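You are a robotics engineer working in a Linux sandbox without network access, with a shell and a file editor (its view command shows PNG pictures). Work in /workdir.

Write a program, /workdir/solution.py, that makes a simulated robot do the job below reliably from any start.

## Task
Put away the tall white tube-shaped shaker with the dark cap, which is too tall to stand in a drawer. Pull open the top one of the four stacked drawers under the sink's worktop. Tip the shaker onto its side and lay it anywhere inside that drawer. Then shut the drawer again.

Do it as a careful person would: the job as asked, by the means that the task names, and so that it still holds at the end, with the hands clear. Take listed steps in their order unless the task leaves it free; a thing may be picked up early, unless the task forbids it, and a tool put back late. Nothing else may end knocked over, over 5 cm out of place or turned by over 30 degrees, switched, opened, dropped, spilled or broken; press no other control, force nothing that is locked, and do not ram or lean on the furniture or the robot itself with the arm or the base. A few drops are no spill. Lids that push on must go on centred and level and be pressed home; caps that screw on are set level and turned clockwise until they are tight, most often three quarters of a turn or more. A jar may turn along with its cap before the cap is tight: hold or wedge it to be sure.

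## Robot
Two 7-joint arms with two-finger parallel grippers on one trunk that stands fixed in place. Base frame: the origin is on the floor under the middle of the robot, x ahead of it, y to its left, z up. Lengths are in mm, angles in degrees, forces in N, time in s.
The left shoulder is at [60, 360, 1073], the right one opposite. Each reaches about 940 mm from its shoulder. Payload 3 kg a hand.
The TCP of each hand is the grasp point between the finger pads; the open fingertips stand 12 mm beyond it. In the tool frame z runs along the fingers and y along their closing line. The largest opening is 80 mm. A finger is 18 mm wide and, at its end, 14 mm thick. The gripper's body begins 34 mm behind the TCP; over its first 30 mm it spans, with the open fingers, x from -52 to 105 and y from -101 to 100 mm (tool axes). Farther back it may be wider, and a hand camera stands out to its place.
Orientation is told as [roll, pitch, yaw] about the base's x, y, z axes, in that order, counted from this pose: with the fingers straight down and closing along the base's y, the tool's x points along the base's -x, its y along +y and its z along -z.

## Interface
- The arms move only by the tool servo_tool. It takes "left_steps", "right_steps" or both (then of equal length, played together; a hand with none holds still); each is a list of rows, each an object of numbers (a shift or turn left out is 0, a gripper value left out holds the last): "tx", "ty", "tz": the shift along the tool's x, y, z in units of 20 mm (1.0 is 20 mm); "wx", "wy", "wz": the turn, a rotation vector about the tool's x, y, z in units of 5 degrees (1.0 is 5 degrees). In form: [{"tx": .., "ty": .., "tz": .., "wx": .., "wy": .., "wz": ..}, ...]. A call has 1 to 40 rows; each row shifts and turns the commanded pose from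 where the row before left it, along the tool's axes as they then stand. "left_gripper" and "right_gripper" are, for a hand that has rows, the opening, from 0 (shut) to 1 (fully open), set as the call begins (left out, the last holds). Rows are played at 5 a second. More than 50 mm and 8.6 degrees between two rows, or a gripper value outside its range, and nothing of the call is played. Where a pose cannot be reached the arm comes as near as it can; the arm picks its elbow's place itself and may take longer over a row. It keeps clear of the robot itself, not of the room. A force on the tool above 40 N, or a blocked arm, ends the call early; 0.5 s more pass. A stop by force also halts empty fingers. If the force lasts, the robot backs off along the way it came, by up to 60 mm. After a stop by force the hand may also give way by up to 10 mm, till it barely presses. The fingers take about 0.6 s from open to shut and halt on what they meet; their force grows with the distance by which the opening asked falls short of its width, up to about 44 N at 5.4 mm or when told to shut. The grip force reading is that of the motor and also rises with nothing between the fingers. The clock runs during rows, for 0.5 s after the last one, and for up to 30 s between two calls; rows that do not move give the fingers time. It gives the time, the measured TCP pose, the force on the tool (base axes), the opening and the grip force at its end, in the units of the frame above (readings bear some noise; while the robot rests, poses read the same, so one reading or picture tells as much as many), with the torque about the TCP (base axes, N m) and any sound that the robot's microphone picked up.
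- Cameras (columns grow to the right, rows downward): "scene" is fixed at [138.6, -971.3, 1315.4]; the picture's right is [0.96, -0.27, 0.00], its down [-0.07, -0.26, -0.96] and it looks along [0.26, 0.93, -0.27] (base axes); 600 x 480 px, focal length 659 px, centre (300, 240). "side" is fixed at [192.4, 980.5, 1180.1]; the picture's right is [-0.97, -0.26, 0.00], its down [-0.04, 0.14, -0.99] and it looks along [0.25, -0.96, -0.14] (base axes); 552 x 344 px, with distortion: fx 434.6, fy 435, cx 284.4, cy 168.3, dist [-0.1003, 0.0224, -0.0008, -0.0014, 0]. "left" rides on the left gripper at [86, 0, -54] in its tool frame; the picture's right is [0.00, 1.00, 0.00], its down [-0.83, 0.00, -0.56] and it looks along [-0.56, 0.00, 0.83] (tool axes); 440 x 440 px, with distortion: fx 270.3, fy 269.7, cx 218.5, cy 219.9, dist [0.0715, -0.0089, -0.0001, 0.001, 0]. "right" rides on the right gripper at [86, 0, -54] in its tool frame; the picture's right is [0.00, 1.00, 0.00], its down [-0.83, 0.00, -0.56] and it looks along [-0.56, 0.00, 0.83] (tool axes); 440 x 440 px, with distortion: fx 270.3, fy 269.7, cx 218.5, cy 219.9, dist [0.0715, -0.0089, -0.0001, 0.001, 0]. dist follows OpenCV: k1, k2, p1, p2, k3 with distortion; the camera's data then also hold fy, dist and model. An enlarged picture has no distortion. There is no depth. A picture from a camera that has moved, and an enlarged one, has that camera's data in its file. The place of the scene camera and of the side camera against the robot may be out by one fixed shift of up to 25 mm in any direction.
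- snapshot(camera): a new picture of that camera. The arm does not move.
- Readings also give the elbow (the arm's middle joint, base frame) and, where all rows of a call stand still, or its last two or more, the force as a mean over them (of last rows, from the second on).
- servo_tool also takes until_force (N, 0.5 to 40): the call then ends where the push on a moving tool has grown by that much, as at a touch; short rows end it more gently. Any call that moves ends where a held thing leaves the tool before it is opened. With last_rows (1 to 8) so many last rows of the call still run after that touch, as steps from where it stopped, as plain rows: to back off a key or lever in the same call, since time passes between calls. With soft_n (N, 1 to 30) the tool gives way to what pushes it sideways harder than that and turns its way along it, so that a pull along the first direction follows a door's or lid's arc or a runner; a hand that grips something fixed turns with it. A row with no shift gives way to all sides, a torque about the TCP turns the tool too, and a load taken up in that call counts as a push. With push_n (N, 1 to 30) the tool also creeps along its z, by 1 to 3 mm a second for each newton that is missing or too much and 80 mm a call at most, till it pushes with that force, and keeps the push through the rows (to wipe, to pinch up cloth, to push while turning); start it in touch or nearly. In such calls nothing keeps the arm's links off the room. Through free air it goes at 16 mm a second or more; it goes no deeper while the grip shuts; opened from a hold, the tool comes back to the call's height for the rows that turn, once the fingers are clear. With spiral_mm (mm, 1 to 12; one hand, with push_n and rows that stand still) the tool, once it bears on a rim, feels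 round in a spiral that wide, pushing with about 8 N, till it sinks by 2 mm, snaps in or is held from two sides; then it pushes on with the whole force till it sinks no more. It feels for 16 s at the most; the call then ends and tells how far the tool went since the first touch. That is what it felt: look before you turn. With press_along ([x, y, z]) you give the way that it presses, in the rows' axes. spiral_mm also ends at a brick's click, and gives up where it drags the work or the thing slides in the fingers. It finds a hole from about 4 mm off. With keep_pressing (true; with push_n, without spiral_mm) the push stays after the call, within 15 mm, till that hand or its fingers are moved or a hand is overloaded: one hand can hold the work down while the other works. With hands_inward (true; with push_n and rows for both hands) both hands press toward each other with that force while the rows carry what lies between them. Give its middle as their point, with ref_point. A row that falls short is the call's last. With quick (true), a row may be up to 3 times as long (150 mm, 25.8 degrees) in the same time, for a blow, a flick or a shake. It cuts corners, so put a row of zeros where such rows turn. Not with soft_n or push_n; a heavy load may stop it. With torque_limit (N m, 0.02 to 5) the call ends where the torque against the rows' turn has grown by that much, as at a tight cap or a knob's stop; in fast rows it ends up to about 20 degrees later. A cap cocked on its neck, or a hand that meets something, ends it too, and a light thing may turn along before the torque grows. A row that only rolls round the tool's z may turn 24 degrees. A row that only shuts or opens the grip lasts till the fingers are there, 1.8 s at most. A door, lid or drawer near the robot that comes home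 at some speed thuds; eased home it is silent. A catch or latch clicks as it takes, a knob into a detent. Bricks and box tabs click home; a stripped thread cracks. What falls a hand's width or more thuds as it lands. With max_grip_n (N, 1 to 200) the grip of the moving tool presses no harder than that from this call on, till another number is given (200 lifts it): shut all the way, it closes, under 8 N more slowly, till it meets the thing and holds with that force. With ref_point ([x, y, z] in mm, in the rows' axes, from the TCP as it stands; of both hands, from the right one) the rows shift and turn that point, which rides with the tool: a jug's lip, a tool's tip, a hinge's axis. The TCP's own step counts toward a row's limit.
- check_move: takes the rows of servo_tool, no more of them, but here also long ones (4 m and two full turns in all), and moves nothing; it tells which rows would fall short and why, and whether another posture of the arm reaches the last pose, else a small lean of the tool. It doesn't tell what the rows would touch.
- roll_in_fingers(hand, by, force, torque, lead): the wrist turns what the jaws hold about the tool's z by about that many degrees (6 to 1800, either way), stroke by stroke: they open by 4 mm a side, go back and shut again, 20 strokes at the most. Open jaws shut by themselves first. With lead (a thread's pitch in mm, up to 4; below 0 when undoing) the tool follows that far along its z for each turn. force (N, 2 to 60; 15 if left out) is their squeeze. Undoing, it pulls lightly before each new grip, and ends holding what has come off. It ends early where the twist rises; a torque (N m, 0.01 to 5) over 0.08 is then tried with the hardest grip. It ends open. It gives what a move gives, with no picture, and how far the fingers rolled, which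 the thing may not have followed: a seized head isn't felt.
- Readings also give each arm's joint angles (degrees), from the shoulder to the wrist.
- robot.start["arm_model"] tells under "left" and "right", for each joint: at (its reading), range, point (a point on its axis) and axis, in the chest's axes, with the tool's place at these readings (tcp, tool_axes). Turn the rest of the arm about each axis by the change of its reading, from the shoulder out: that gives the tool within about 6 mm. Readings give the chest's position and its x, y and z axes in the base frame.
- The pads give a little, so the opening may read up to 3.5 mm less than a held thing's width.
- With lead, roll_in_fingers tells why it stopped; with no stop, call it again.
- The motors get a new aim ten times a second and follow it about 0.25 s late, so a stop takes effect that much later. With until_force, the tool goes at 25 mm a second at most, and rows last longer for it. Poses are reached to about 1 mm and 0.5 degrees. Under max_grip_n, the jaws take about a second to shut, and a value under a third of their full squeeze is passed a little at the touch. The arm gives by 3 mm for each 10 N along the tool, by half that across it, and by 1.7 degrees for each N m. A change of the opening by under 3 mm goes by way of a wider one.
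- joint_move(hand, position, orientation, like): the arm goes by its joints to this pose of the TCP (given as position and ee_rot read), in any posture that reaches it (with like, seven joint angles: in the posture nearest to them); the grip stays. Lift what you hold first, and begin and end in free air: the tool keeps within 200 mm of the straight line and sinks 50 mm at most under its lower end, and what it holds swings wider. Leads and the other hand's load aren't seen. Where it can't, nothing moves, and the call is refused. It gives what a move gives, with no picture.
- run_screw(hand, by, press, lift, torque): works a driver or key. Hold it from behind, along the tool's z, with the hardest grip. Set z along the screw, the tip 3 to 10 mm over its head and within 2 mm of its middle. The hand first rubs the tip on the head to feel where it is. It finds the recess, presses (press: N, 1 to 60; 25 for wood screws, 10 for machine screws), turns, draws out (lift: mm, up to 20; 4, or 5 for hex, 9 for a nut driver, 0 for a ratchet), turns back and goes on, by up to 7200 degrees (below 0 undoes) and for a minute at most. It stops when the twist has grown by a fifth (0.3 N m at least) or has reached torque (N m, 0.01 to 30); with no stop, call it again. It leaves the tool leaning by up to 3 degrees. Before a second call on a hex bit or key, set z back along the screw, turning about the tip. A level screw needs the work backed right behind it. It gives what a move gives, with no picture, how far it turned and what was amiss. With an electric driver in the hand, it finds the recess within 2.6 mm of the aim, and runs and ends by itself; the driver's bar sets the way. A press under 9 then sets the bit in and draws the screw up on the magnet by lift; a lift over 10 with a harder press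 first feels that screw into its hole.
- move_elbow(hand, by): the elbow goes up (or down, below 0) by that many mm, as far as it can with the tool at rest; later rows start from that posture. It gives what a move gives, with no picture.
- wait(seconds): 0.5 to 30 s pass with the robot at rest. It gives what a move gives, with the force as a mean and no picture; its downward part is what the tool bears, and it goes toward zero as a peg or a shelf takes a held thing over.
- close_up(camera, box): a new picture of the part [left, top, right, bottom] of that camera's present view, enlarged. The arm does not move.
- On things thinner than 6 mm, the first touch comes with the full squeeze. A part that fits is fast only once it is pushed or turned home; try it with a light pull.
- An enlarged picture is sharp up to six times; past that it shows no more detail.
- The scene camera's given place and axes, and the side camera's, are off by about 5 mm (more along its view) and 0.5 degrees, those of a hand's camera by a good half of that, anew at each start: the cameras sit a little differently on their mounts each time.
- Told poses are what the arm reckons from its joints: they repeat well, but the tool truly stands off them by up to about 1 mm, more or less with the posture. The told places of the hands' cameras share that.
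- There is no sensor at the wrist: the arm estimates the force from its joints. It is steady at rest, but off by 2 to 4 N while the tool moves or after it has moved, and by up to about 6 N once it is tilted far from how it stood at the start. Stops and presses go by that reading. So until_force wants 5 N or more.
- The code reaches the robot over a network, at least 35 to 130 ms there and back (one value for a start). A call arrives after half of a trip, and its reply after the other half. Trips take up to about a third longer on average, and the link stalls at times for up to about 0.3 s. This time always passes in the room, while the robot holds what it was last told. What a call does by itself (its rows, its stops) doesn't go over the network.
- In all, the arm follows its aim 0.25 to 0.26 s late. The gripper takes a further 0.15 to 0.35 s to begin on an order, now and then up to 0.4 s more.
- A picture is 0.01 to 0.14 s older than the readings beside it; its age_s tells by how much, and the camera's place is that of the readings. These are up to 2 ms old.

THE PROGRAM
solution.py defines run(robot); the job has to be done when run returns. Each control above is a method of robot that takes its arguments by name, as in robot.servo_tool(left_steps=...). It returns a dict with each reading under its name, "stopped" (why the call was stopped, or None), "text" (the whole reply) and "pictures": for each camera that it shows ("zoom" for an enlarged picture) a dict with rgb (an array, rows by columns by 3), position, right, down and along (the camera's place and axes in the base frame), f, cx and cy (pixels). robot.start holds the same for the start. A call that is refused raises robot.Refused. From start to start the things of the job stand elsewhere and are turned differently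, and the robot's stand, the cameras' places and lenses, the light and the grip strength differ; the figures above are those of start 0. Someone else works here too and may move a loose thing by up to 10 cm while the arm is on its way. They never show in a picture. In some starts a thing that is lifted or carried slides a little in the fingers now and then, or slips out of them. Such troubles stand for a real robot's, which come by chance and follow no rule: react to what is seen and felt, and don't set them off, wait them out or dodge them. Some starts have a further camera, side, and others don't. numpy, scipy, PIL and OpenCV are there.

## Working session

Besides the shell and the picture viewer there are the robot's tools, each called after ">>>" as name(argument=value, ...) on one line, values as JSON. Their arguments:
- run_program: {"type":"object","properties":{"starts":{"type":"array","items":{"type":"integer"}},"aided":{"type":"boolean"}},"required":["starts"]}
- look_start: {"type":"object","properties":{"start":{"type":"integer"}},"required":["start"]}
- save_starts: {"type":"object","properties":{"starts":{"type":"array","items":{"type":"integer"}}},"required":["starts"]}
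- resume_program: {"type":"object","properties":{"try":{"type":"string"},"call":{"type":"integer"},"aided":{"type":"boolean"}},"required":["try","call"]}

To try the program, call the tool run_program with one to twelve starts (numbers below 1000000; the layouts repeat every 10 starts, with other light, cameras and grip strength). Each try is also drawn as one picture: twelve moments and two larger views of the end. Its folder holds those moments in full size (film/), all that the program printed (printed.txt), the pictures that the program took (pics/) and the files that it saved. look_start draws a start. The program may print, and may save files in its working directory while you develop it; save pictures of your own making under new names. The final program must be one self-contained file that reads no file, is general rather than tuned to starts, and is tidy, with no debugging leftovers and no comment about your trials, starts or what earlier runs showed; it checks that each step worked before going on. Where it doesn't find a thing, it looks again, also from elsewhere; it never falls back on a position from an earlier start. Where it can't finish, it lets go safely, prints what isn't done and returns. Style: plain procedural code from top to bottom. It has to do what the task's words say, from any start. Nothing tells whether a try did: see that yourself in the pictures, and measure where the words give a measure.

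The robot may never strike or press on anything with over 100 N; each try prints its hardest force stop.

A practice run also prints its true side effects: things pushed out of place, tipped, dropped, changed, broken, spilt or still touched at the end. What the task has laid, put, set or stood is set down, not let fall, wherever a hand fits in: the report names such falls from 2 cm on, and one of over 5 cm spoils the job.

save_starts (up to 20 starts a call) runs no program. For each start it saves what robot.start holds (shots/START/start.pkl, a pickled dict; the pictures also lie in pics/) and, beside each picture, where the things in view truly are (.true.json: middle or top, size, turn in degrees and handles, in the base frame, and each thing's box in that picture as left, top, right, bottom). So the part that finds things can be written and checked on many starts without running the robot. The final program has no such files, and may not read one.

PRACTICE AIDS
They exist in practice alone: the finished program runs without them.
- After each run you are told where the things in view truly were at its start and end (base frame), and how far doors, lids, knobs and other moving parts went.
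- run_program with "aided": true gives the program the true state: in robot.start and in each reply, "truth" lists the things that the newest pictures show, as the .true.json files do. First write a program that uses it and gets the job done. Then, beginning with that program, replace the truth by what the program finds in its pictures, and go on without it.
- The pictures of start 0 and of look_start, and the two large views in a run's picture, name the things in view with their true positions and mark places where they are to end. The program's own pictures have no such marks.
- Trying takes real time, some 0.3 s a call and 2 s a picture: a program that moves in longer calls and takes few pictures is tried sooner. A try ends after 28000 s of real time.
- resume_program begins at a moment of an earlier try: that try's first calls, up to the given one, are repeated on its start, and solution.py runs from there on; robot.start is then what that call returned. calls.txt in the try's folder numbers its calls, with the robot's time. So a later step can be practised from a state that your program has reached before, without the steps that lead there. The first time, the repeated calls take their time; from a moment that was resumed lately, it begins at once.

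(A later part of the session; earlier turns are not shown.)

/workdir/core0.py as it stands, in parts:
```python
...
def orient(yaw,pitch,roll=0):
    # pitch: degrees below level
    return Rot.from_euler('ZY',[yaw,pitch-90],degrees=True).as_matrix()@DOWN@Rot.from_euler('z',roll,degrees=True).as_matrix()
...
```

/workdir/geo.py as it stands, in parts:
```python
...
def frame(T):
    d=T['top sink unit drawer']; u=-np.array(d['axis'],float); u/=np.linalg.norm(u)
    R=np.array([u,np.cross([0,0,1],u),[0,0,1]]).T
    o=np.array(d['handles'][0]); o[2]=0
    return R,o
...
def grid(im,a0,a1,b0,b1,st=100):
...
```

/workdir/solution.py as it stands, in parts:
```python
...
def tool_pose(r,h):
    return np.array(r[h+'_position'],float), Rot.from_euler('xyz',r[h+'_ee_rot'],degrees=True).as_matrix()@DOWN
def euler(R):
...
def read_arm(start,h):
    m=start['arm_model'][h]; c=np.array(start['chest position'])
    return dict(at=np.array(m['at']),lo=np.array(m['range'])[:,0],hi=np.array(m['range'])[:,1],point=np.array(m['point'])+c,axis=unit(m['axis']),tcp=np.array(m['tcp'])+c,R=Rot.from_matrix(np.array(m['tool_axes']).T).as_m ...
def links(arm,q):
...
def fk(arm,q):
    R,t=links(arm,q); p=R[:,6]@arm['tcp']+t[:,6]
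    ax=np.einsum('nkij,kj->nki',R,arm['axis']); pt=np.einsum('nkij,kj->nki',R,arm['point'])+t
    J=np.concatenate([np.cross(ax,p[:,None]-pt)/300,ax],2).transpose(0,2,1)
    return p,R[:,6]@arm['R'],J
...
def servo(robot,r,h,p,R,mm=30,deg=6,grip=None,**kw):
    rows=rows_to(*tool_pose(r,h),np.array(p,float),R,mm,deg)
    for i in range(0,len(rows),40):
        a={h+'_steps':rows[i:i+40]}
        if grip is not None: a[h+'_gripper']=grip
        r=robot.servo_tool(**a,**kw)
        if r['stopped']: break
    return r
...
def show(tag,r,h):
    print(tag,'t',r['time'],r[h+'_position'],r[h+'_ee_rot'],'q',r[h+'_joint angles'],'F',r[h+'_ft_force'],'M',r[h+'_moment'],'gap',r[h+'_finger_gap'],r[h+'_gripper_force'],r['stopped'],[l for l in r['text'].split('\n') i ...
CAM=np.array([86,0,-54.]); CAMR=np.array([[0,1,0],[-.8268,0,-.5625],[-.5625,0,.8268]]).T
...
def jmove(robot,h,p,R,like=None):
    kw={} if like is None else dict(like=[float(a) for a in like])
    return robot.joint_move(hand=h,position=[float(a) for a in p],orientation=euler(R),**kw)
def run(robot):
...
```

View /workdir/v/a.png

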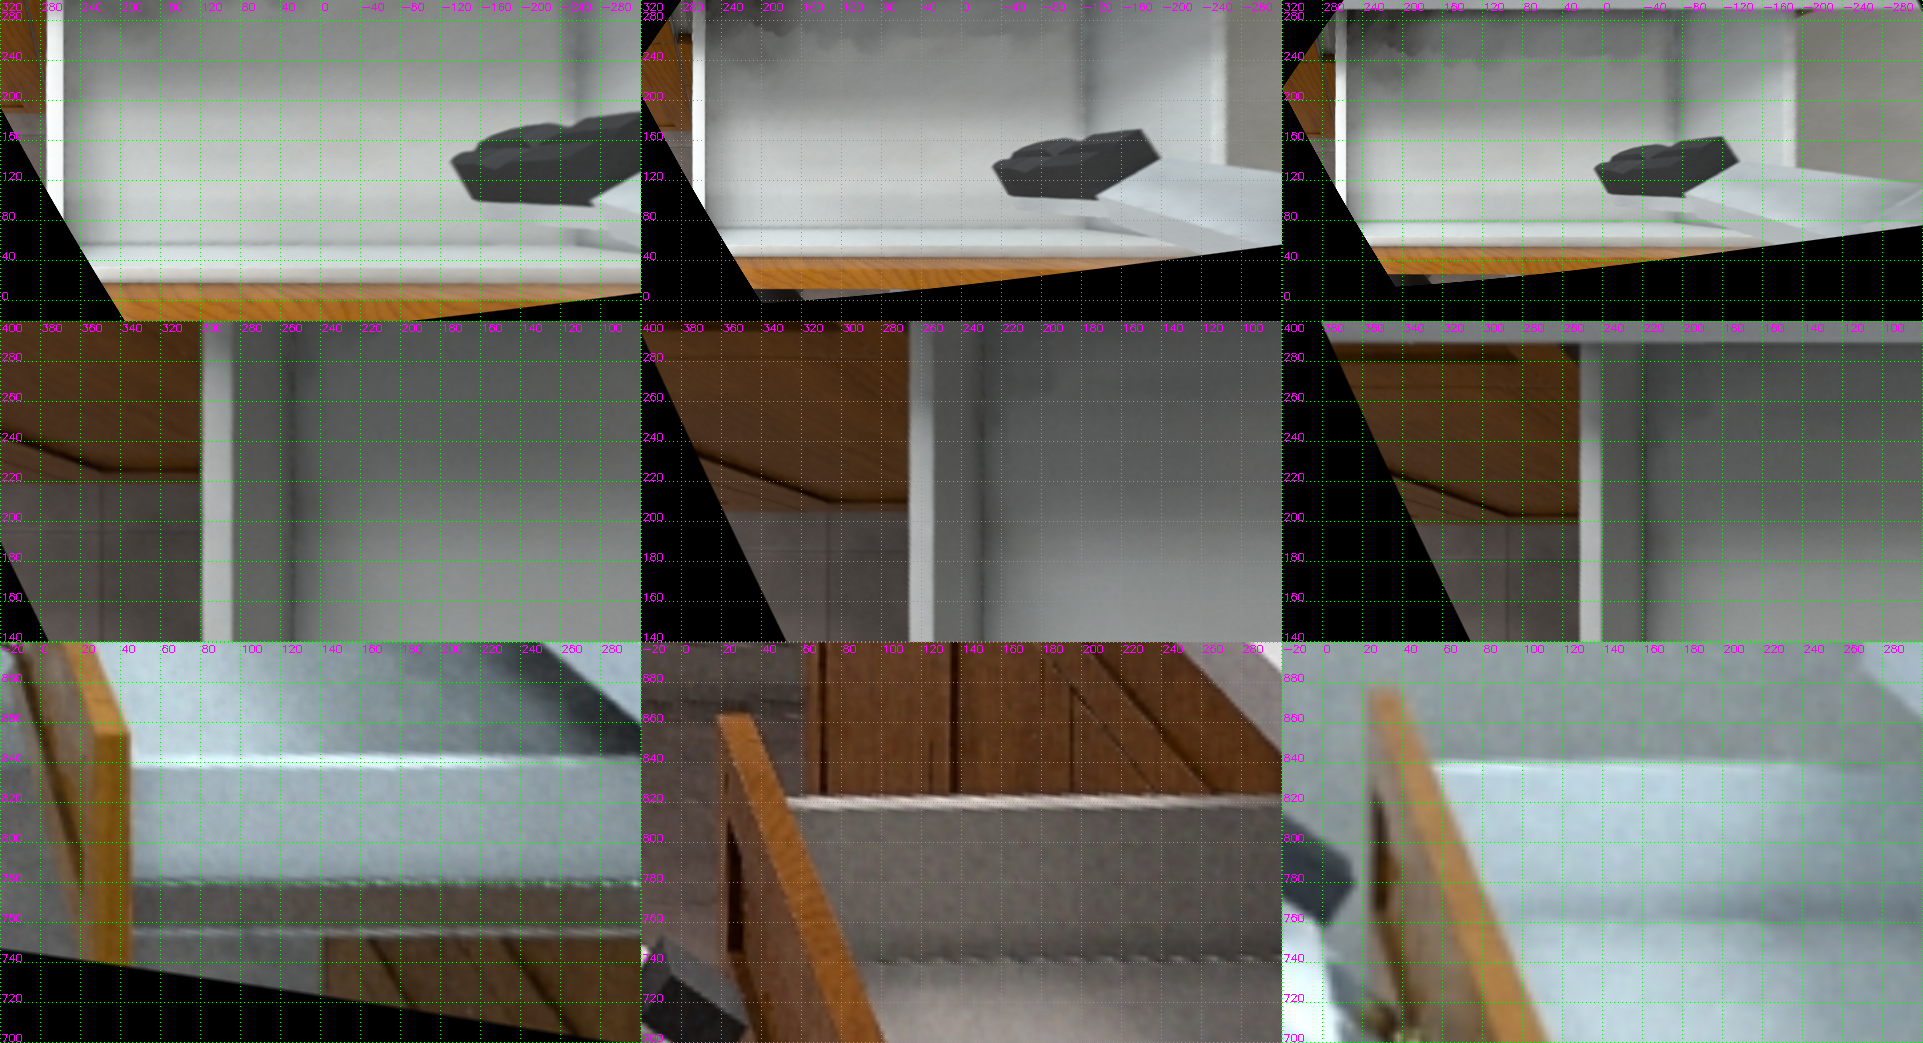

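```bash
cd /workdir; cat > t2.py <<'E'
import numpy as np, itertools
from scipy.spatial.transform import Rotation as Rot
from core0 import *
def hand(gap):
    S=[(x,y,z,8) for x in(-12,12) for y in np.linspace(-95,95,9) for z in(-45,-105)]
    S+=[(x,y,z,8) for x in(-12,12) for y in (-95,95) for z in(-65,-85)]
    S+=[(x,y,z,3) for x in(-50,) for y in (-14,14) for z in(-50,-66,-82)]
    S+=[(93,0,-68,20),(65,0,-84,8),(45,0,-91,8),(0,0,-130,46),(0,0,-160,46),(0,0,-200,46)]
    for s in(-1,1): S+=[(0,s*(gap/2+7),2,10),(0,s*(gap/2+19),-28,12)]
    return np.array(S,float)
def shaker(h):
    a=np.radians(np.arange(0,360,30))
    S=[(24*np.cos(t),24*np.sin(t),z,3) for t in a for z in(3,173)]+[(0,0,z,27) for z in np.linspace(27,149,7)]
    return np.array(S)-[0,0,h,0]
def clear(P,r,s):
    B=[(-18,600,870,910),(22-s,42-s,728,866),(42-s,54-s,745,838),(22,600,848,870),(42-s,500,700,752)]
    d=1e9
    for u0,u1,z0,z1 in B:
        a=np.maximum(u0-P[...,0],P[...,0]-u1); b=np.maximum(z0-P[...,2],P[...,2]-z1)
        e=np.hypot(np.maximum(a,0),np.maximum(b,0))+np.minimum(np.maximum(a,b),0)-r
        d=np.minimum(d,e.min(-1)+(20 if z1==752 else 0))
    return d
import sys
s=float(sys.argv[1])
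us=np.arange(-190,0,3.); 
for roll,th,h in [(180,0,70),(180,0,88),(180,8,70),(180,8,88),(180,8,115),(0,0,115),(0,8,105),(0,8,120),(0,15,105)]:
    R=orient(0,th,roll); H=hand(64); H[:,:3]=H[:,:3]@R.T
    S=np.vstack([H,shaker(h)]); S[:,:3]=Rot.from_euler('y',90,degrees=True).apply(S[:,:3])
    res={}
    for als in ([0],np.arange(-30,31,5)):
      best=[]
      for phi in range(0,181,10):
        Q=Rot.from_euler('z',phi,degrees=True).apply(S[:,:3])
        Qa=np.stack([Rot.from_euler('y',a,degrees=True).apply(Q) for a in als])
        V=None
        for z in range(967,786,-10):
            P=Qa[:,None]+np.stack([us,0*us,0*us+z],-1)[None,:,None]
            c=clear(P,S[:,3],s)
            if V is None: V=c; St=c
            else:
                from scipy.ndimage import maximum_filter
                V=np.minimum(c,maximum_filter(V,(3,5),mode='nearest')); St=np.minimum(St,c)
        k=len(als)//2
        best.append((round(V[k].max(),1),phi,round(St[k].max(),1)))
      res[len(als)]=max(best)[:2]; res['straight']=max((b[2],b[1]) for b in best)
    print(roll,th,h,{k:tuple(map(float,v)) for k,v in res.items()})
E
python3 t2.py 252; echo; python3 t2.py 300
```

```text
180 0 70 {1: (5.4, 40.0), 'straight': (1.7, 40.0), 13: (6.0, 40.0)}
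180 0 88 {1: (6.8, 140.0), 'straight': (4.6, 140.0), 13: (10.3, 160.0)}
180 8 70 {1: (5.2, 40.0), 'straight': (3.6, 40.0), 13: (7.4, 180.0)}
180 8 88 {1: (6.4, 140.0), 'straight': (0.6, 130.0), 13: (9.8, 160.0)}
180 8 115 {1: (6.4, 140.0), 'straight': (-3.4, 130.0), 13: (9.8, 160.0)}
0 0 115 {1: (5.4, 140.0), 'straight': (1.0, 180.0), 13: (6.0, 140.0)}
0 8 105 {1: (6.0, 140.0), 'straight': (2.0, 0.0), 13: (6.0, 140.0)}
0 8 120 {1: (6.0, 140.0), 'straight': (-0.5, 180.0), 13: (8.1, 150.0)}
0 15 105 {1: (6.9, 140.0), 'straight': (1.0, 180.0), 13: (7.4, 150.0)}

180 0 70 {1: (28.0, 40.0), 'straight': (25.7, 40.0), 13: (28.0, 40.0)}
180 0 88 {1: (28.0, 140.0), 'straight': (27.9, 140.0), 13: (28.0, 180.0)}
180 8 70 {1: (28.0, 40.0), 'straight': (27.6, 40.0), 13: (28.0, 180.0)}
180 8 88 {1: (28.0, 140.0), 'straight': (24.6, 130.0), 13: (28.0, 180.0)}
180 8 115 {1: (26.9, 140.0), 'straight': (20.6, 130.0), 13: (28.0, 180.0)}
0 0 115 {1: (28.0, 140.0), 'straight': (25.0, 180.0), 13: (28.0, 140.0)}
0 8 105 {1: (28.0, 140.0), 'straight': (26.0, 0.0), 13: (28.0, 140.0)}
0 8 120 {1: (28.0, 140.0), 'straight': (22.4, 180.0), 13: (28.0, 150.0)}
0 15 105 {1: (28.0, 140.0), 'straight': (25.0, 180.0), 13: (28.0, 150.0)}
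```

```bash
mkdir -p /workdir/src; cd /workdir/src; cat > a_head.py <<'E'
"""Put the tall shaker away in the top drawer of the sink unit.

Lengths are in mm and angles in degrees. The unit's frame has its origin on
the floor under the top drawer's knob, with u pointing into the unit, v to its
left and z up. A pose is a pair (position, rotation matrix) in the base frame.
"""
import cv2
import numpy as np
from scipy.spatial.transform import Rotation

HANDS = ("left", "right")
UP = np.array([0.0, 0.0, 1.0])
TOOL_DOWN = np.diag([-1.0, 1.0, -1.0])

# The sink unit, in its own frame.
WORKTOP, WORKTOP_UNDERSIDE = 910.0, 870.0
FRONT_EDGE, BACK_EDGE, RIGHT_END, LEFT_END = -18.0, 600.0, -320.0, 1780.0
SINK_EDGE = 460.0
KNOB_HEIGHT, KNOB_RADIUS = 796.0, 17.5
FACE, FACE_BACK, FACE_HALF_WIDTH, FACE_TOP = 22.0, 42.0, 299.0, 866.0
BOX_FRONT, BOX_BACK, BOX_HALF_WIDTH = 54.0, 540.0, 256.0
BOX_FLOOR, BOX_RIM = 760.0, 838.0
WIDE_OPEN = 330.0

# The shaker and the jar that stands near it.
RADIUS, LENGTH = 27.0, 176.0
JAR_RADIUS, JAR_HEIGHT = 30.0, 89.0

# The robot.
STAND_FRONT, STAND_HALF_WIDTH, STAND_TOP = 160.0, 490.0, 740.0
CAMERA_PLACE = np.array([86.0, 0.0, -54.0])
CAMERA_AXES = np.array([[0, 1, 0], [-0.827, 0, -0.562], [-0.562, 0, 0.827]]).T


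class Trouble(Exception):
    """A step did not work; the message says what was seen or felt."""


# ---------------------------------------------------------------- geometry

def unit(vector):
    vector = np.asarray(vector, float)
    return vector / np.maximum(np.linalg.norm(vector, axis=-1, keepdims=True), 1e-9)


def turn(axis, degrees):
    """Rotation matrices about an axis, one for each angle."""
    return Rotation.from_rotvec(np.radians(degrees)[..., None] * unit(axis)).as_matrix()


def combinations(*options):
    """Every combination of the options, as one flat array for each."""
    return [grid.ravel().astype(float) for grid in np.meshgrid(*options, indexing="ij")]


def triples(x, y, z):
    return np.stack(np.broadcast_arrays(x, y, z), -1).astype(float)


def from_unit(job, u, v, z):
    return triples(u, v, z) @ turn(UP, job["heading"]).T + job["origin"]


def to_unit(job, points):
    return (points - job["origin"]) @ turn(UP, job["heading"])


def inward(job):
    return turn(UP, job["heading"])[:, 0]


def tool_pose(job, hand):
    reading = job["reading"]
    angles = Rotation.from_euler("xyz", reading[hand + "_ee_rot"], degrees=True)
    return np.array(reading[hand + "_position"], float), angles.as_matrix() @ TOOL_DOWN


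def joints(job, hand):
    return np.array(job["reading"][hand + "_joint angles"], float)


def finger_gap(job, hand):
    return job["reading"][hand + "_finger_gap"]


def other(hand):
    return HANDS[hand == "left"]


# -------------------------------------------------------------- kinematics

def read_arm(start, hand):
    """The arm's joints, and balls that cover its links, as at the start."""
    model = start["arm_model"][hand]
    chest = np.array(start["chest position"])
    point, axis = np.array(model["point"]) + chest, unit(model["axis"])
    tool = Rotation.from_matrix(np.array(model["tool_axes"]).T).as_matrix()
    low, high = np.array(model["range"]).T + [[3], [-3]]
    low[3], high[5] = 34, 150  # neither a straight elbow nor a folded wrist
    shoulder, elbow, wrist, flange = point[1], point[3], point[4], point[6]
    upper = unit(point[2] - shoulder)
    fore = axis[4] * np.sign(axis[4] @ (wrist - elbow))
    balls = [(1, shoulder + side * axis[1], 60) for side in (-72, 72)]
    balls += [(1, shoulder + along * upper, 64) for along in (70, 140, 210, 275)]
    balls += [(2, elbow + side * axis[3], 64) for side in (-54, 54)]
    balls += [(3, wrist - back * fore, 64) for back in (330, 270, 215)]
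    balls += [(4, wrist - back * fore + side * axis[5], radius)
              for back, side, radius in ((160, 50, 52), (105, 80, 44), (55, 88, 46), (0, 75, 62))]
    balls += [(5, wrist, 60), (5, (wrist + flange) / 2, 54)]
    balls += [(5, flange + along * tool[:, 2], 52) for along in (-38, 0, 38)]
    link, centre, radius = map(np.array, zip(*balls))
    return {"at": np.array(model["at"]), "low": low, "high": high, "point": point,
            "axis": axis, "tcp": np.array(model["tcp"]) + chest, "tool": tool,
            "ball link": link, "ball centre": centre, "ball radius": radius}


def link_motions(arm, postures):
    """How each link is turned and shifted from the start, for many postures."""
    angles = np.radians(postures - arm["at"])[:, :, None, None]
    turned, shift = np.eye(3)[None], np.zeros((1, 3))
    turns, shifts = [], []
    for index, (axis, point) in enumerate(zip(arm["axis"], arm["point"])):
        cross, angle = np.cross(np.eye(3), axis), angles[:, index]
        after = turned @ (np.eye(3) + np.sin(angle) * cross + (1 - np.cos(angle)) * (cross @ cross))
        turned, shift = after, shift + (turned - after) @ point
        turns.append(turned)
        shifts.append(shift)
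    return np.stack(turns, 1), np.stack(shifts, 1)


def forward(arm, postures):
    turns, shifts = link_motions(arm, postures)
    return turns[:, 6] @ arm["tcp"] + shifts[:, 6], turns[:, 6] @ arm["tool"]


def solve(arm, position, rotation, postures, rounds):
    """Bring postures to tool poses by least joint motion, as the servo does.

    Gives the postures and by how much each misses its pose.
    """
    for remaining in range(rounds, -1, -1):
        turns, shifts = link_motions(arm, postures)
        tcp = turns[:, 6] @ arm["tcp"] + shifts[:, 6]
        twist = rotation @ (turns[:, 6] @ arm["tool"]).transpose(0, 2, 1)
        error = np.hstack([(position - tcp) / 300, Rotation.from_matrix(twist).as_rotvec()])
        if not remaining:
            return postures, 300 * np.linalg.norm(error, axis=1)
        axes = np.einsum("nkij,kj->nki", turns, arm["axis"])
        levers = tcp[:, None] - np.einsum("nkij,kj->nki", turns, arm["point"]) - shifts
        effect = np.concatenate([np.cross(axes, levers) / 300, axes], 2)
        damped = effect.transpose(0, 2, 1) @ effect + 5e-4 * np.eye(6)
        step = np.degrees(effect @ np.linalg.solve(damped, error[..., None]))[..., 0]
        step *= 30 / np.maximum(30, np.abs(step).max(1, keepdims=True))
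        postures = np.clip(postures + step, arm["low"], arm["high"])


# --------------------------------------------------------------- clearance

def hand_balls(gap):
    """Balls (x, y, z, radius) in the tool's frame that outline the gripper."""
    balls = [(x, y, z, 8) for x in (-12, 12) for y in np.linspace(-95, 95, 8) for z in (-45, -105)]
    balls += [(x, y, -75, 8) for x in (-12, 12) for y in (-95, 95)]
    balls += [(0, y, -75, 24) for y in (-75, -25, 25, 75)]
    balls += [(-48, y, z, 5) for y in (-12, 12) for z in (-52, -80)]
    balls += [(93, 0, -68, 20), (68, 0, -83, 9), (46, 0, -91, 9), (0, 0, -132, 47)]
    for side in (-1, 1):
        balls += [(0, side * 75, -125, 20), (0, side * (gap / 2 + 7), 2, 10),
                  (0, side * (gap / 2 + 13), -13, 10), (0, side * (gap / 2 + 18), -28, 12)]
    return np.array(balls, float)


def across(axis):
    """Two directions at right angles to an axis and to each other."""
    first = unit(np.cross(axis, [0.31, 0.17, 0.05] + 2 * np.roll(axis, 1, -1) * [1, -1, 1]))
    return first, np.cross(axis, first)


def shaker_balls(foot, axis):
    """Balls (x, y, z, radius) that outline the shaker."""
    rim = turn(axis, np.arange(0, 360, 30)) @ across(axis)[0] * (RADIUS - 3)
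    balls = [(*(foot + along * axis + point), 4) for along in (4, LENGTH - 4) for point in rim]
    balls += [(*(foot + along * axis), RADIUS) for along in np.linspace(RADIUS, LENGTH - RADIUS, 7)]
    return np.array(balls)


def block(job, u, v, z):
    """An obstacle (middle, half sizes, heading, rounding) square to the unit."""
    spans = np.array([u, v, z], float)
    return from_unit(job, *spans.mean(1)), np.ptp(spans, axis=1) / 2, job["heading"], 0.0


def post(foot, height, radius):
    return np.array(foot) + UP * height / 2, UP * height / 2, 0.0, radius


def obstacles(job, without=()):
    """The room and the fixed parts of the robot, less the things named."""
    out, whole = job["opening"], (RIGHT_END, LEFT_END)
    face, box = (-FACE_HALF_WIDTH, FACE_HALF_WIDTH), (-BOX_HALF_WIDTH, BOX_HALF_WIDTH)
    named = {
        "worktop": [block(job, (FRONT_EDGE, BACK_EDGE), whole, (WORKTOP_UNDERSIDE, WORKTOP))],
        "wall": [block(job, (BACK_EDGE - 30, 900), (-1500, 2500), (0, 2500))],
        "tap": [block(job, (290, BACK_EDGE), (640, LEFT_END), (WORKTOP, 1300))],
        "cabinet": [block(job, (FACE, BACK_EDGE), whole, (BOX_RIM + 10, WORKTOP_UNDERSIDE)),
                    block(job, (-10, BACK_EDGE), whole, (0, 675)),
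                    block(job, (FACE, BACK_EDGE), (face[1], LEFT_END), (0, WORKTOP_UNDERSIDE))],
        "drawer": [block(job, (FACE - out, FACE_BACK - out), face, (726, FACE_TOP)),
                   block(job, (FACE_BACK - out, BOX_FRONT - out), box, (740, BOX_RIM)),
                   block(job, (FACE - out, FACE), (box[1], box[1] + 14), (740, BOX_RIM)),
                   block(job, (FACE - out, FACE), (box[0] - 14, box[0]), (740, BOX_RIM))],
        "drawer floor": [block(job, (FACE - out, BACK_EDGE), box, (726, BOX_FLOOR))],
        "knob": [block(job, (-10 - out, FACE - out), (-18, 18), KNOB_HEIGHT + np.array([-18, 18]))],
        "robot": [(np.array([STAND_FRONT - 180, 0, STAND_TOP - 20]),
                   np.array([195, STAND_HALF_WIDTH + 15, 35]), 0.0, 0.0),
                  post((0, 0, 0), STAND_TOP, 110), post((-170, 0, STAND_TOP), 1000, 70)],
        "jar": [], "shaker": []}
    if job["jar"] is not None:
        named["jar"] = [post(job["jar"], JAR_HEIGHT + 3, JAR_RADIUS + 4)]
    if job["shaker"] is not None:
        foot, axis = job["shaker"]
        level = np.array([LENGTH / 2 * np.hypot(*axis[:2]), 0, max(RADIUS, LENGTH / 2 * abs(axis[2]))])
        heading = np.degrees(np.arctan2(axis[1], axis[0]))
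        named["shaker"] = [(foot + axis * LENGTH / 2, level, heading, RADIUS + 3)]
    return [solid for name, solids in named.items() if name not in without for solid in solids]


def distance_to_solids(solids, centres, radii):
    """The least distance of each set of balls from upright, rounded boxes."""
    x, y, z = np.moveaxis(centres, -1, 0).astype(np.float32, order="C")
    least = np.full(x.shape, np.inf, np.float32)
    for middle, half, heading, rounding in solids:
        (mx, my, mz), (hx, hy, hz) = middle.tolist(), half.tolist()
        cos, sin = turn(UP, heading)[:2, 0].tolist()
        dx = np.maximum(np.abs((x - mx) * cos + (y - my) * sin) - hx, 0)
        dy = np.maximum(np.abs((y - my) * cos - (x - mx) * sin) - hy, 0)
        side, dz = np.sqrt(dx * dx + dy * dy) - rounding, np.abs(z - mz) - hz
        inside = np.minimum(np.maximum(side, dz), 0)
        least = np.minimum(least, np.sqrt(np.maximum(side, 0) ** 2 + np.maximum(dz, 0) ** 2) + inside)
    return (least - radii).min(-1)


def distance_between(centres, radii, other_centres, other_radii):
    """The least distance between two sets of balls, for each posture."""
    a, b = centres.astype(np.float32), other_centres.astype(np.float32)
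    squares = (a * a).sum(-1)[..., None] + (b * b).sum(-1)[..., None, :] - 2 * a @ b.swapaxes(-1, -2)
    return ((np.sqrt(np.abs(squares)) - other_radii.astype(np.float32)).min(-1) - radii).min(-1)


def place_balls(balls, position, rotation):
    return balls[:, :3] @ rotation.swapaxes(-1, -2) + position[..., None, :]


def arm_balls(arm, postures, carried):
    """Centres and radii of the balls of the links and of what rides on the tool."""
    turns, shifts = link_motions(arm, postures)
    link = arm["ball link"]
    links = np.einsum("nkij,kj->nki", turns[:, link], arm["ball centre"]) + shifts[:, link]
    tool = place_balls(carried, turns[:, 6] @ arm["tcp"] + shifts[:, 6], turns[:, 6] @ arm["tool"])
    return np.concatenate([links, tool], 1), np.concatenate([arm["ball radius"], carried[:, 3]])


def clearance(job, hand, postures, carried, without=()):
    """How far the arm stays from the room and from the robot in each posture."""
    arm, idle = job["arms"][hand], job["arms"][other(hand)]
    centres, radii = arm_balls(arm, postures.reshape(-1, 7), carried)
    link = np.concatenate([arm["ball link"], np.full(len(carried), 6)])
    moving, hand_end = link >= 2, link >= 5
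    bases = [post(each["point"][1] - UP * 333, 300, 95) for each in (arm, idle)]
    least = distance_to_solids(obstacles(job, without) + bases, centres[:, moving], radii[moving])
    idle_hand = np.array([(0, y, -60, 75) for y in (-55, 55)] + [(85, 0, -70, 35)], float)
    idle_centres, idle_radii = arm_balls(idle, joints(job, other(hand))[None], idle_hand)
    least = np.minimum(least, distance_between(centres, radii, idle_centres[0], idle_radii + 25))
    for near, far, spare in ((link <= 1, hand_end, 15), (link == 3, link == 6, 5)):
        own = distance_between(centres[:, far], radii[far], centres[:, near], radii[near] + spare)
        least = np.minimum(least, own)
    return least.reshape(postures.shape[:-1])
E
cat > b_plan.py <<'E'


# ---------------------------------------------------------------- planning

def reach_options(job, hand, position, rotation, carried, without=(), seeds=8):
    """Clear postures that reach any of the poses, and the number of each one's pose."""
    arm = job["arms"][hand]
    wrist = position - 207 * rotation[:, :, 2]
    near = np.linalg.norm(wrist - arm["point"][1], axis=1) < 805
    solids = obstacles(job, without)
    free = distance_to_solids(solids, place_balls(carried, position, rotation), carried[:, 3]) > 2
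    which = np.repeat(np.flatnonzero(near & free), seeds)
    which = job["random"].permutation(which)[:3000]
    if not len(which):
        return which, np.zeros((0, 7))
    spread = job["random"].normal(size=(len(which), 7)) * [40, 30, 45, 20, 70, 25, 70]
    spread *= job["random"].uniform(0, 1.2, (len(which), 1))
    postures = np.clip(joints(job, hand) + spread, arm["low"], arm["high"])
    postures, miss = solve(arm, position[which], rotation[which], postures, 24)
    return which[miss < 1], postures[miss < 1]


def strain(arm, paths):
    """A cost for joints that come near their limits or swing fast along a path."""
    room = np.minimum(paths - arm["low"], arm["high"] - paths).min(1)
    swing = np.abs(np.diff(paths, axis=1)).max((1, 2), initial=0)
    return (np.maximum(14 - room, 0) ** 2).sum(1) / 6 + 3 * np.maximum(swing - 12, 0)


def rank_plans(job, hand, position, rotation, shifts, judge, carried, without=(), bias=0.0):
    """Plans for short straight moves that begin at one of the poses, best first.

    shifts[n] lists the places that the tool then passes, counted from pose n.
    judge(which, paths) gives the clearance along paths. A plan is a tuple
    (cost, hand, number of the pose, posture at each place).
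    """
    arm = job["arms"][hand]
    which, postures = reach_options(job, hand, position, rotation, carried, without)
    if not len(which):
        return []
    way = np.abs(postures - joints(job, hand)) @ [1, 1, 1, 1, 0.7, 0.7, 0.4] / 14
    cost = (bias + np.zeros(len(position)))[which] + way
    room = clearance(job, hand, postures, carried, without)
    keep = np.argsort(cost + strain(arm, postures[:, None]) + 3 * np.maximum(20 - room, 0))[:150]
    which, cost, paths, missed = which[keep], cost[keep], [postures[keep]], np.zeros(len(keep))
    for shift in np.moveaxis(shifts[which], 1, 0):
        postures, miss = solve(arm, position[which] + shift, rotation[which], paths[-1], 4)
        paths.append(postures)
        missed = np.maximum(missed, miss)
    paths = np.stack(paths, 1)
    room = np.minimum(room[keep], judge(which, paths))
    cost = cost + strain(arm, paths) + np.maximum(22 - room, 0) ** 2 / 4
    return [(cost[n], hand, which[n], paths[n]) for n in np.argsort(cost) if missed[n] < 1 and room[n] > 2]


def drop_height(job, points):
    """How far something at these points would fall."""
    u, v, z = np.moveaxis(to_unit(job, points), -1, 0)
    on_worktop = (u > FRONT_EDGE) & (v > RIGHT_END + 40) & (v < SINK_EDGE - 20)
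    on_drawer = (u > BOX_FRONT + 20 - job["opening"]) & (np.abs(v) < BOX_HALF_WIDTH - 30)
    return z - np.where(on_worktop, WORKTOP, np.where(on_drawer, BOX_FLOOR + 60, 500))


def fill_in(corners, count):
    """Evenly spaced points on each leg of paths that are given by their corners."""
    share = np.linspace(0, 1, count + 1)[1:, None]
    legs = corners[:, :-1, None] + share * np.diff(corners, axis=1)[:, :, None]
    return legs.reshape(len(corners), -1, corners.shape[-1])


def find_route(job, hand, goal, carried, load=None):
    """The corners of a clear path of the joints to a posture, or None.

    With a load, a point in the tool's frame, the path keeps that point low
    over the worktop and the open drawer.
    """
    arm, start = job["arms"][hand], joints(job, hand)
    needed = min(8, clearance(job, hand, np.array([start, goal]), carried).min() - 3)
    best = np.linspace(start, goal, 4)
    for attempt, spread in enumerate((0, 12, 25, 12, 6, 45, 25, 10, 70, 40, 20, 10)):
        corners = np.repeat(best[None], 70 if spread else 1, 0)
        noise = job["random"].normal(size=(len(corners) - 1, 3, 7))
        corners[1:, 1:3] += spread * (0.6 * noise[:, :1] + 0.4 * noise[:, 1:])
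        corners[:, 1:3] = np.clip(corners[:, 1:3], arm["low"], arm["high"])
        paths = fill_in(corners, 12)
        room = clearance(job, hand, paths, carried)
        cost = np.linalg.norm(np.diff(corners, axis=1), axis=2).sum(1) / 10
        cost += np.maximum(35 - room, 0).mean(1) * 2 + np.maximum(needed + 3 - room, 0).sum(1) * 2
        if load is not None:
            position, rotation = forward(arm, paths.reshape(-1, 7))
            cost += drop_height(job, position + rotation @ load).reshape(room.shape).mean(1) / 3
        best = corners[cost.argmin()]
        if attempt >= 4 or load is None:
            room = clearance(job, hand, fill_in(best[None], 60), carried).min()
            if room > (needed if attempt >= 4 else max(needed, min(25, 3 * needed))):
                return best if attempt else best[[0, 3]]
    return None


# ------------------------------------------------------------------ motion

def order(job, control, **arguments):
    """Give the robot an order and keep its readings; tells why it stopped, if it did."""
    try:
        job["reading"] = getattr(job["robot"], control)(**arguments)
    except job["robot"].Refused as refusal:
        raise Trouble(f"{control} was refused: {refusal}") from None
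    return job["reading"]["stopped"]


def straight_rows(pose, targets, step):
    """Servo rows that lead from a pose through the targets in straight lines."""
    rows = []
    for target in targets:
        shift, twist = target[0] - pose[0], Rotation.from_matrix(pose[1].T @ target[1]).as_rotvec()
        count = int(max(np.linalg.norm(shift) / step, np.degrees(np.linalg.norm(twist)) / 4)) + 1
        for row in range(count):
            rotation = pose[1] @ Rotation.from_rotvec(twist * row / count).as_matrix()
            values = np.concatenate([shift @ rotation / 20, np.degrees(twist) / 5]) / count
            rows.append(dict(zip(("tx", "ty", "tz", "wx", "wy", "wz"), values.tolist())))
        pose = target
    return rows


def glide(job, hand, targets, step=16, **options):
    """Move the tool through poses in straight lines; tells why it stopped, if it did."""
    rows = straight_rows(tool_pose(job, hand), targets, step)
    for first in range(0, len(rows), 40):
        stopped = order(job, "servo_tool", **{hand + "_steps": rows[first:first + 40]}, **options)
        if stopped:
            return stopped
    return None


def shift_tool(job, hand, shift, **options):
    position, rotation = tool_pose(job, hand)
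    return glide(job, hand, [(position + shift, rotation)], **options)


def set_fingers(job, hand, gap, **options):
    rows = {hand + "_steps": [{"tz": 0.0}] * 7, hand + "_gripper": gap / 80}
    return order(job, "servo_tool", **rows, **options)


def follow_route(job, hand, corners):
    """Go along a path of the joints in short legs, so that the arm keeps to it."""
    for begin, end in zip(corners, corners[1:]):
        postures = np.linspace(begin, end, int(np.abs(end - begin).max() / 35) + 2)[1:]
        for posture, position, rotation in zip(postures, *forward(job["arms"][hand], postures)):
            angles = Rotation.from_matrix(rotation @ TOOL_DOWN).as_euler("xyz", degrees=True)
            stopped = order(job, "joint_move", hand=hand, position=position.tolist(),
                            orientation=angles.tolist(), like=posture.tolist())
            log('leg', hand, posture, joints(job, hand) - posture, job["reading"]["time"], stopped)  # DEBUG
            if stopped:
                raise Trouble(f"the {hand} arm stopped on its way: {stopped}")


def start_best_plan(job, plans, stop, carried, purpose, load=None):
    """Take an arm to the given stop of the best plan that it can get to."""
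    plans = sorted(plans, key=lambda plan: plan[0])
    for plan in plans[:3] + plans[3::8][:5]:
        _, hand, _, path = plan
        corners = find_route(job, hand, path[stop], carried, load)
        log('plan', purpose, len(plans), plan[:3], path[stop], corners is not None)  # DEBUG
        if corners is not None:
            follow_route(job, hand, corners)
            return plan
    raise Trouble(f"no clear way was found to {purpose}")


def aim_camera(job, hand, eyes, target):
    """Take a hand's camera to one of the places, the earlier the better, facing the target."""
    number, spin, dip = combinations(range(len(eyes)), range(0, 360, 45), (0, 12))
    eye = np.array(eyes, float)[number.astype(int)]
    ahead = unit(target - eye)
    right = unit(np.cross(ahead, UP))
    camera = np.stack([right, np.cross(ahead, right), ahead], -1) @ turn(UP, spin) @ turn([1, 0, 0], dip)
    rotation = camera @ CAMERA_AXES.T
    position, carried = eye - rotation @ CAMERA_PLACE, hand_balls(80)
    plans = rank_plans(job, hand, position, rotation, np.zeros((len(eye), 0, 3)),
                       lambda which, paths: np.inf, carried, bias=4 * number)
    start_best_plan(job, plans, 0, carried, "a viewpoint")


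def stand_back(job, hand):
    """Take a hand up to its own side, from where it overlooks the work."""
    side = 1 if hand == "left" else -1
    eyes = [(x, side * y, z) for x, y, z in ((330, 400, 1330), (400, 460, 1330), (400, 360, 1420))]
    aim_camera(job, hand, eyes, from_unit(job, 130, 50, WORKTOP))
E
cat > d_task.py <<'E'


# -------------------------------------------------------------- the drawer

def widest_opening(job):
    """How far the drawer can come out without meeting the robot's stand."""
    out, v = np.meshgrid(np.arange(0, WIDE_OPEN + 1), np.linspace(-1, 1, 61) * FACE_HALF_WIDTH)
    front = from_unit(job, FACE - out, v, STAND_TOP)
    ahead = np.hypot(np.maximum(front[..., 0] - STAND_FRONT, 0),
                     np.maximum(np.abs(front[..., 1]) - STAND_HALF_WIDTH, 0))
    return float(out[0][np.minimum.accumulate(ahead.min(0)) > 6].max(initial=0))


def go_before_knob(job, goal):
    """Bring the hand that can best slide the drawer to the goal up before the knob."""
    roll, lean = combinations(range(0, 360, 30), (-40, -30, -20, -10, 0, 10, 20, 30, 40))
    level = turn(UP, job["heading"]) @ turn([0, 1, 0], -90) @ TOOL_DOWN
    rotation = level @ turn(UP, roll) @ turn([0, 1, 0], lean)
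    begin, carried = job["opening"], hand_balls(60)
    position = np.tile(from_unit(job, -begin, 0, KNOB_HEIGHT), (len(roll), 1))
    away = -rotation[:, None, :, 2] * np.array([25, 50, 70])[:, None]
    openings = np.linspace(begin, goal, 11)
    slide = (begin - openings)[:, None] * inward(job) + np.zeros((len(roll), 1, 3))
    shifts = np.concatenate([away, away[:, :1], slide, slide[:, -1:] + away], 1)
    at_stop = [begin] * 5 + list(openings) + [goal] * 3
    plans = []
    for hand in HANDS:
        def judge(which, paths):
            rooms = [clearance({**job, "opening": opening}, hand, paths[:, stop], carried, ["knob"])
                     for stop, opening in enumerate(at_stop)]
            return np.min(rooms, 0) + 8

        plans += rank_plans(job, hand, position, rotation, shifts, judge, carried, ["knob"], np.abs(lean) / 4)
    return start_best_plan(job, plans, 3, hand_balls(80), "the knob")[1]


def grip_knob(job, hand, knob):
    rotation = tool_pose(job, hand)[1]
    set_fingers(job, hand, 60)
    glide(job, hand, [(knob - 35 * rotation[:, 2], rotation)])
    if glide(job, hand, [(knob + 2 * inward(job), rotation)], until_force=12):
        raise Trouble("the hand met something before it was at the knob")
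    set_fingers(job, hand, 0, soft_n=6)
    log('knob', tool_pose(job, hand)[0] - knob, finger_gap(job, hand), job["reading"][hand + "_ft_force"])  # DEBUG
    if not 26 < finger_gap(job, hand) < 42:
        raise Trouble(f"the fingers shut to {finger_gap(job, hand):.0f} mm, not on the knob")


def let_go(job, hand, gap=80, back=70):
    """Open the fingers and draw the hand straight back."""
    set_fingers(job, hand, gap)
    shift_tool(job, hand, -back * tool_pose(job, hand)[1][:, 2])


def slide_drawer(job, goal):
    """Take the drawer by its knob and slide it until it stands that far out."""
    hand = go_before_knob(job, goal)
    find_knob(job, hand)
    try:
        grip_knob(job, hand, from_unit(job, -job["opening"], 0, KNOB_HEIGHT))
        shut_place = tool_pose(job, hand)[0] + job["opening"] * inward(job)
        fast_part = job["opening"] - max(goal, 25)
        stopped = shift_tool(job, hand, fast_part * inward(job), step=12, soft_n=8)
        job["opening"] = (shut_place - tool_pose(job, hand)[0]) @ inward(job)
        log('slid', job["opening"], stopped, finger_gap(job, hand), job["reading"][hand + "_ft_force"], job["reading"][hand + "_moment"])  # DEBUG
        if not goal and not stopped:
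            stopped = shift_tool(job, hand, (job["opening"] + 10) * inward(job), step=3, until_force=18)
            job["opening"] = (shut_place - tool_pose(job, hand)[0]) @ inward(job)
            log('home', job["opening"], stopped, finger_gap(job, hand), job["reading"][hand + "_ft_force"])  # DEBUG
    finally:
        let_go(job, hand, 60)
    set_fingers(job, hand, 80)
    stand_back(job, hand)


# -------------------------------------------------------------- the shaker

def grasp_pose(shaker, around, side, lean, height):
    """Tool poses that hold the shaker across its body, at a height above its foot."""
    foot, axis = shaker
    ahead = turn(axis, around) @ across(axis)[0]
    along = np.asarray(side)[..., None] * axis
    rotation = np.stack([along, np.cross(ahead, along), ahead], -1) @ turn([0, 1, 0], -lean * side)
    return foot + np.asarray(height)[..., None] * axis - 2 * ahead, rotation


def go_before_shaker(job):
    """Bring the hand that can best take the shaker up before it; gives hand and height."""
    around, side, lean, height = combinations(range(0, 360, 10), (-1, 1), (0, 6, 12), (75, 90, 105, 120))
    position, rotation = grasp_pose(job["shaker"], around, side, lean, height)
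    away = -rotation[:, None, :, 2] * np.array([35, 70, 110])[:, None]
    lift = np.array([0, 30])[:, None] * UP + np.zeros((len(around), 1, 3))
    shifts, carried = np.concatenate([away, away[:, :1], lift], 1), hand_balls(80)
    bias, plans = np.abs(height - 85) / 3 + lean / 3, []
    for hand in HANDS:
        def judge(which, paths):
            return clearance(job, hand, paths, carried, ["shaker"]).min(1)

        plans += rank_plans(job, hand, position, rotation, shifts, judge, carried, ["shaker"], bias)
    _, hand, which, _ = start_best_plan(job, plans, 3, carried, "the shaker")
    log('grasp', hand, around[which], side[which], lean[which], height[which], rotation[which][:, 2])  # DEBUG
    return hand, position[which], rotation[which]


def pick_up(job):
    hand, position, rotation = go_before_shaker(job)
    planned = job["shaker"][0]
    for back in (50, 0):
        find_shaker_near(job, hand)
        if np.linalg.norm(job["shaker"][0] - planned) > 12:
            let_go(job, hand)
            raise Trouble("the shaker has been moved")
        target = position + job["shaker"][0] - planned - back * rotation[:, 2]
        if glide(job, hand, [(target, rotation)], step=12):
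            raise Trouble("the hand met something on its way to the shaker")
    find_shaker_near(job, hand)
    set_fingers(job, hand, 0)
    position, rotation = tool_pose(job, hand)
    log('gripped', finger_gap(job, hand), job["reading"][hand + "_ft_force"], job["reading"][hand + "_moment"])  # DEBUG
    job["held"] = (job["shaker"][0] - position) @ rotation, job["shaker"][1] @ rotation
    job["shaker"] = None
    stopped = shift_tool(job, hand, 30 * UP, step=8)
    log('lifted', stopped, finger_gap(job, hand), job["reading"][hand + "_ft_force"], job["reading"][hand + "_moment"])  # DEBUG
    if stopped:
        raise Trouble(stopped)
    return hand


def way_down(job, carried, rotation, heights):
    """For each of the tool's turns, the u at each height that keeps it clearest of the drawer."""
    options = np.arange(FACE_BACK + 50 - job["opening"], FRONT_EDGE - 30, 2.0)
    solids = [block(job, (FRONT_EDGE, BACK_EDGE), (-900, 900), (WORKTOP_UNDERSIDE, WORKTOP))]
    for back, top in ((FACE_BACK, FACE_TOP), (BOX_FRONT, BOX_RIM)):
        solids.append(block(job, np.array([FACE, back]) - job["opening"], (-900, 900), (700, top)))
    room = np.array([distance_to_solids(solids, place_balls(carried, from_unit(job, options, 0, z), rotation[:, None]),
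                                        carried[:, 3]) for z in heights])
    shortfall = np.maximum(30 - room, 0) ** 3
    sidestep = np.abs(options[:, None] - options)
    sidestep = np.where(sidestep > 8, np.inf, 10 * sidestep)
    total, came_from = shortfall[0], []
    for level in shortfall[1:]:
        totals = total[:, None, :] + sidestep
        came_from.append(totals.argmin(2))
        total = totals.min(2) + level
    chosen = [total.argmin(1)]
    for earlier in came_from[::-1]:
        chosen.append(earlier[np.arange(len(rotation)), chosen[-1]])
    return options[np.array(chosen[::-1]).T]


def plan_laying(job, hand, headings, sideways):
    """Plans to lower the held shaker level into the drawer, and the poses of each way down."""
    foot, axis = job["held"]
    carried = np.vstack([hand_balls(finger_gap(job, hand)), shaker_balls(foot, axis)])
    level = TOOL_DOWN @ turn([0, 1, 0], np.degrees(np.arctan(axis[2] / axis[0])))
    rest = BOX_FLOOR + RADIUS - (level @ foot)[2]
    heights = rest + np.array([175, 150, 130, 115, 100, 90, 80, 70, 60, 50, 40, 20, 0])
    rotation = turn(UP, headings) @ level
    u = way_down(job, carried, rotation, heights)
    number, v = combinations(range(len(rotation)), sideways)
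    number = number.astype(int)
    places, rotation = from_unit(job, u[number], v[:, None], heights), rotation[number]
    room = distance_to_solids(obstacles(job, ["drawer floor"]), place_balls(carried, places, rotation[:, None]),
                              carried[:, 3]).min(1)
    log('lay room', room.max(), job["opening"])  # DEBUG
    bias = np.maximum(25 - room, 0) ** 2 / 3 + np.abs(v) / 40

    def judge(which, paths):
        return clearance(job, hand, paths, carried, ["drawer floor"]).min(1) + 4

    plans = rank_plans(job, hand, places[:, 0], rotation, places[:, 1:] - places[:, :1], judge, carried, bias=bias)
    return plans, places, rotation, carried


def lay_in_drawer(job, hand):
    plans, places, rotation, carried = plan_laying(job, hand, np.arange(0, 360, 10), range(-150, 151, 50))
    middle = job["held"][0] + job["held"][1] * LENGTH / 2
    which = start_best_plan(job, plans, 0, carried, "the drawer", middle)[2]
    places, rotation = places[which], rotation[which]
    log('lay', to_unit(job, places), rotation[:, 0])  # DEBUG
    find_in_hand(job, hand)
    way = [(place, rotation) for place in places]
    stopped = glide(job, hand, way + [(places[-1] - 6 * UP, rotation)], until_force=7)
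    log('laid', stopped, tool_pose(job, hand)[0] - places[-1], finger_gap(job, hand), job["reading"][hand + "_ft_force"], job["reading"][hand + "_moment"])  # DEBUG
    truth_log(job)  # DEBUG
    set_fingers(job, hand, 80)
    job["held"] = None
    glide(job, hand, way[-2::-1])
    truth_log(job)  # DEBUG
    stand_back(job, hand)


def run(robot):
    job = {"robot": robot, "reading": robot.start, "random": np.random.default_rng(0),
           "arms": {hand: read_arm(robot.start, hand) for hand in HANDS},
           "opening": 0.0, "shaker": None, "jar": None, "held": None}
    find_unit(job)
    for hand in HANDS:
        stand_back(job, hand)
    survey(job)
    slide_drawer(job, widest_opening(job))
    for attempt in range(3):
        try:
            survey(job)
            hand = pick_up(job)
            lay_in_drawer(job, hand)
            break
        except Trouble as trouble:
            print(trouble)
            order(job, "wait", seconds=3)
            truth_log(job)
            if job["held"] is not None:
                return
    survey(job)
    slide_drawer(job, 0)
    survey(job)
E
cat > c_truth.py <<'E'


import pickle, time
np.set_printoptions(precision=1, suppress=True, linewidth=200)
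T0 = time.process_time()
def log(*a):
    print('%.1f' % (time.process_time() - T0), *[round(float(x), 1) if isinstance(x, (float, np.floating)) else x for x in a])
TRUTH = {}
COUNT = [0]
def shot(job, cam, tag):
    r = job["robot"].snapshot(camera=cam)
    for o in r.get("truth", []): TRUTH[o["name"]] = o
    COUNT[0] += 1
    pickle.dump(dict(pic=r["pictures"][cam], cam=cam, reading={k: v for k, v in job["reading"].items() if k not in ("pictures", "text")}, truth=dict(TRUTH), seen=r.get("truth"),
                     job={k: v for k, v in job.items() if k not in ("robot", "reading", "random")}), open(f"{COUNT[0]:02d}_{tag}_{cam}.pkl", "wb"))
def use_truth(job):
    if "garlic powder shaker" in TRUTH:
        o = TRUTH["garlic powder shaker"]
        job["shaker"] = (np.array(o["centre"]) - 84 * UP, UP)
        if o["tilt"] > 10: job["shaker"] = None
    if "mustard jar" in TRUTH:
        job["jar"] = np.array(TRUTH["mustard jar"]["centre"]) - 43 * UP
def truth_log(job):
    for c in HANDS: shot(job, c, "log")
    log([{k: v for k, v in TRUTH[n].items() if k != 'box'} for n in ("garlic powder shaker", "garlic shaker cap") if n in TRUTH])
def find_unit(job):
    for o in job["robot"].start["truth"]: TRUTH[o["name"]] = o
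    d = TRUTH["top sink unit drawer"]
    job["origin"] = np.array(d["handles"][0]) * [1, 1, 0]
    job["heading"] = np.degrees(np.arctan2(-d["axis"][1], -d["axis"][0]))
    use_truth(job)
def survey(job):
    for c in HANDS: shot(job, c, "survey")
    use_truth(job)
def find_knob(job, hand):
    shot(job, hand, "knob")
def find_shaker_near(job, hand):
    shot(job, hand, "near")
    use_truth(job)
def find_in_hand(job, hand):
    truth_log(job)
    p, R = tool_pose(job, hand)
    c, t = [np.array(TRUTH[n]["centre"]) for n in ("garlic powder shaker", "garlic shaker cap")]
    a = unit(t - c)
    log('in hand', (c - 84 * a - p) @ R, 100 * a @ R, 'planned', job["held"][0], 100 * job["held"][1])
E
cat a_head.py b_plan.py c_truth.py d_task.py > ../solution.py; python3 -c "import ast;ast.parse(open('../solution.py').read())"
```

```text
(no output)
```

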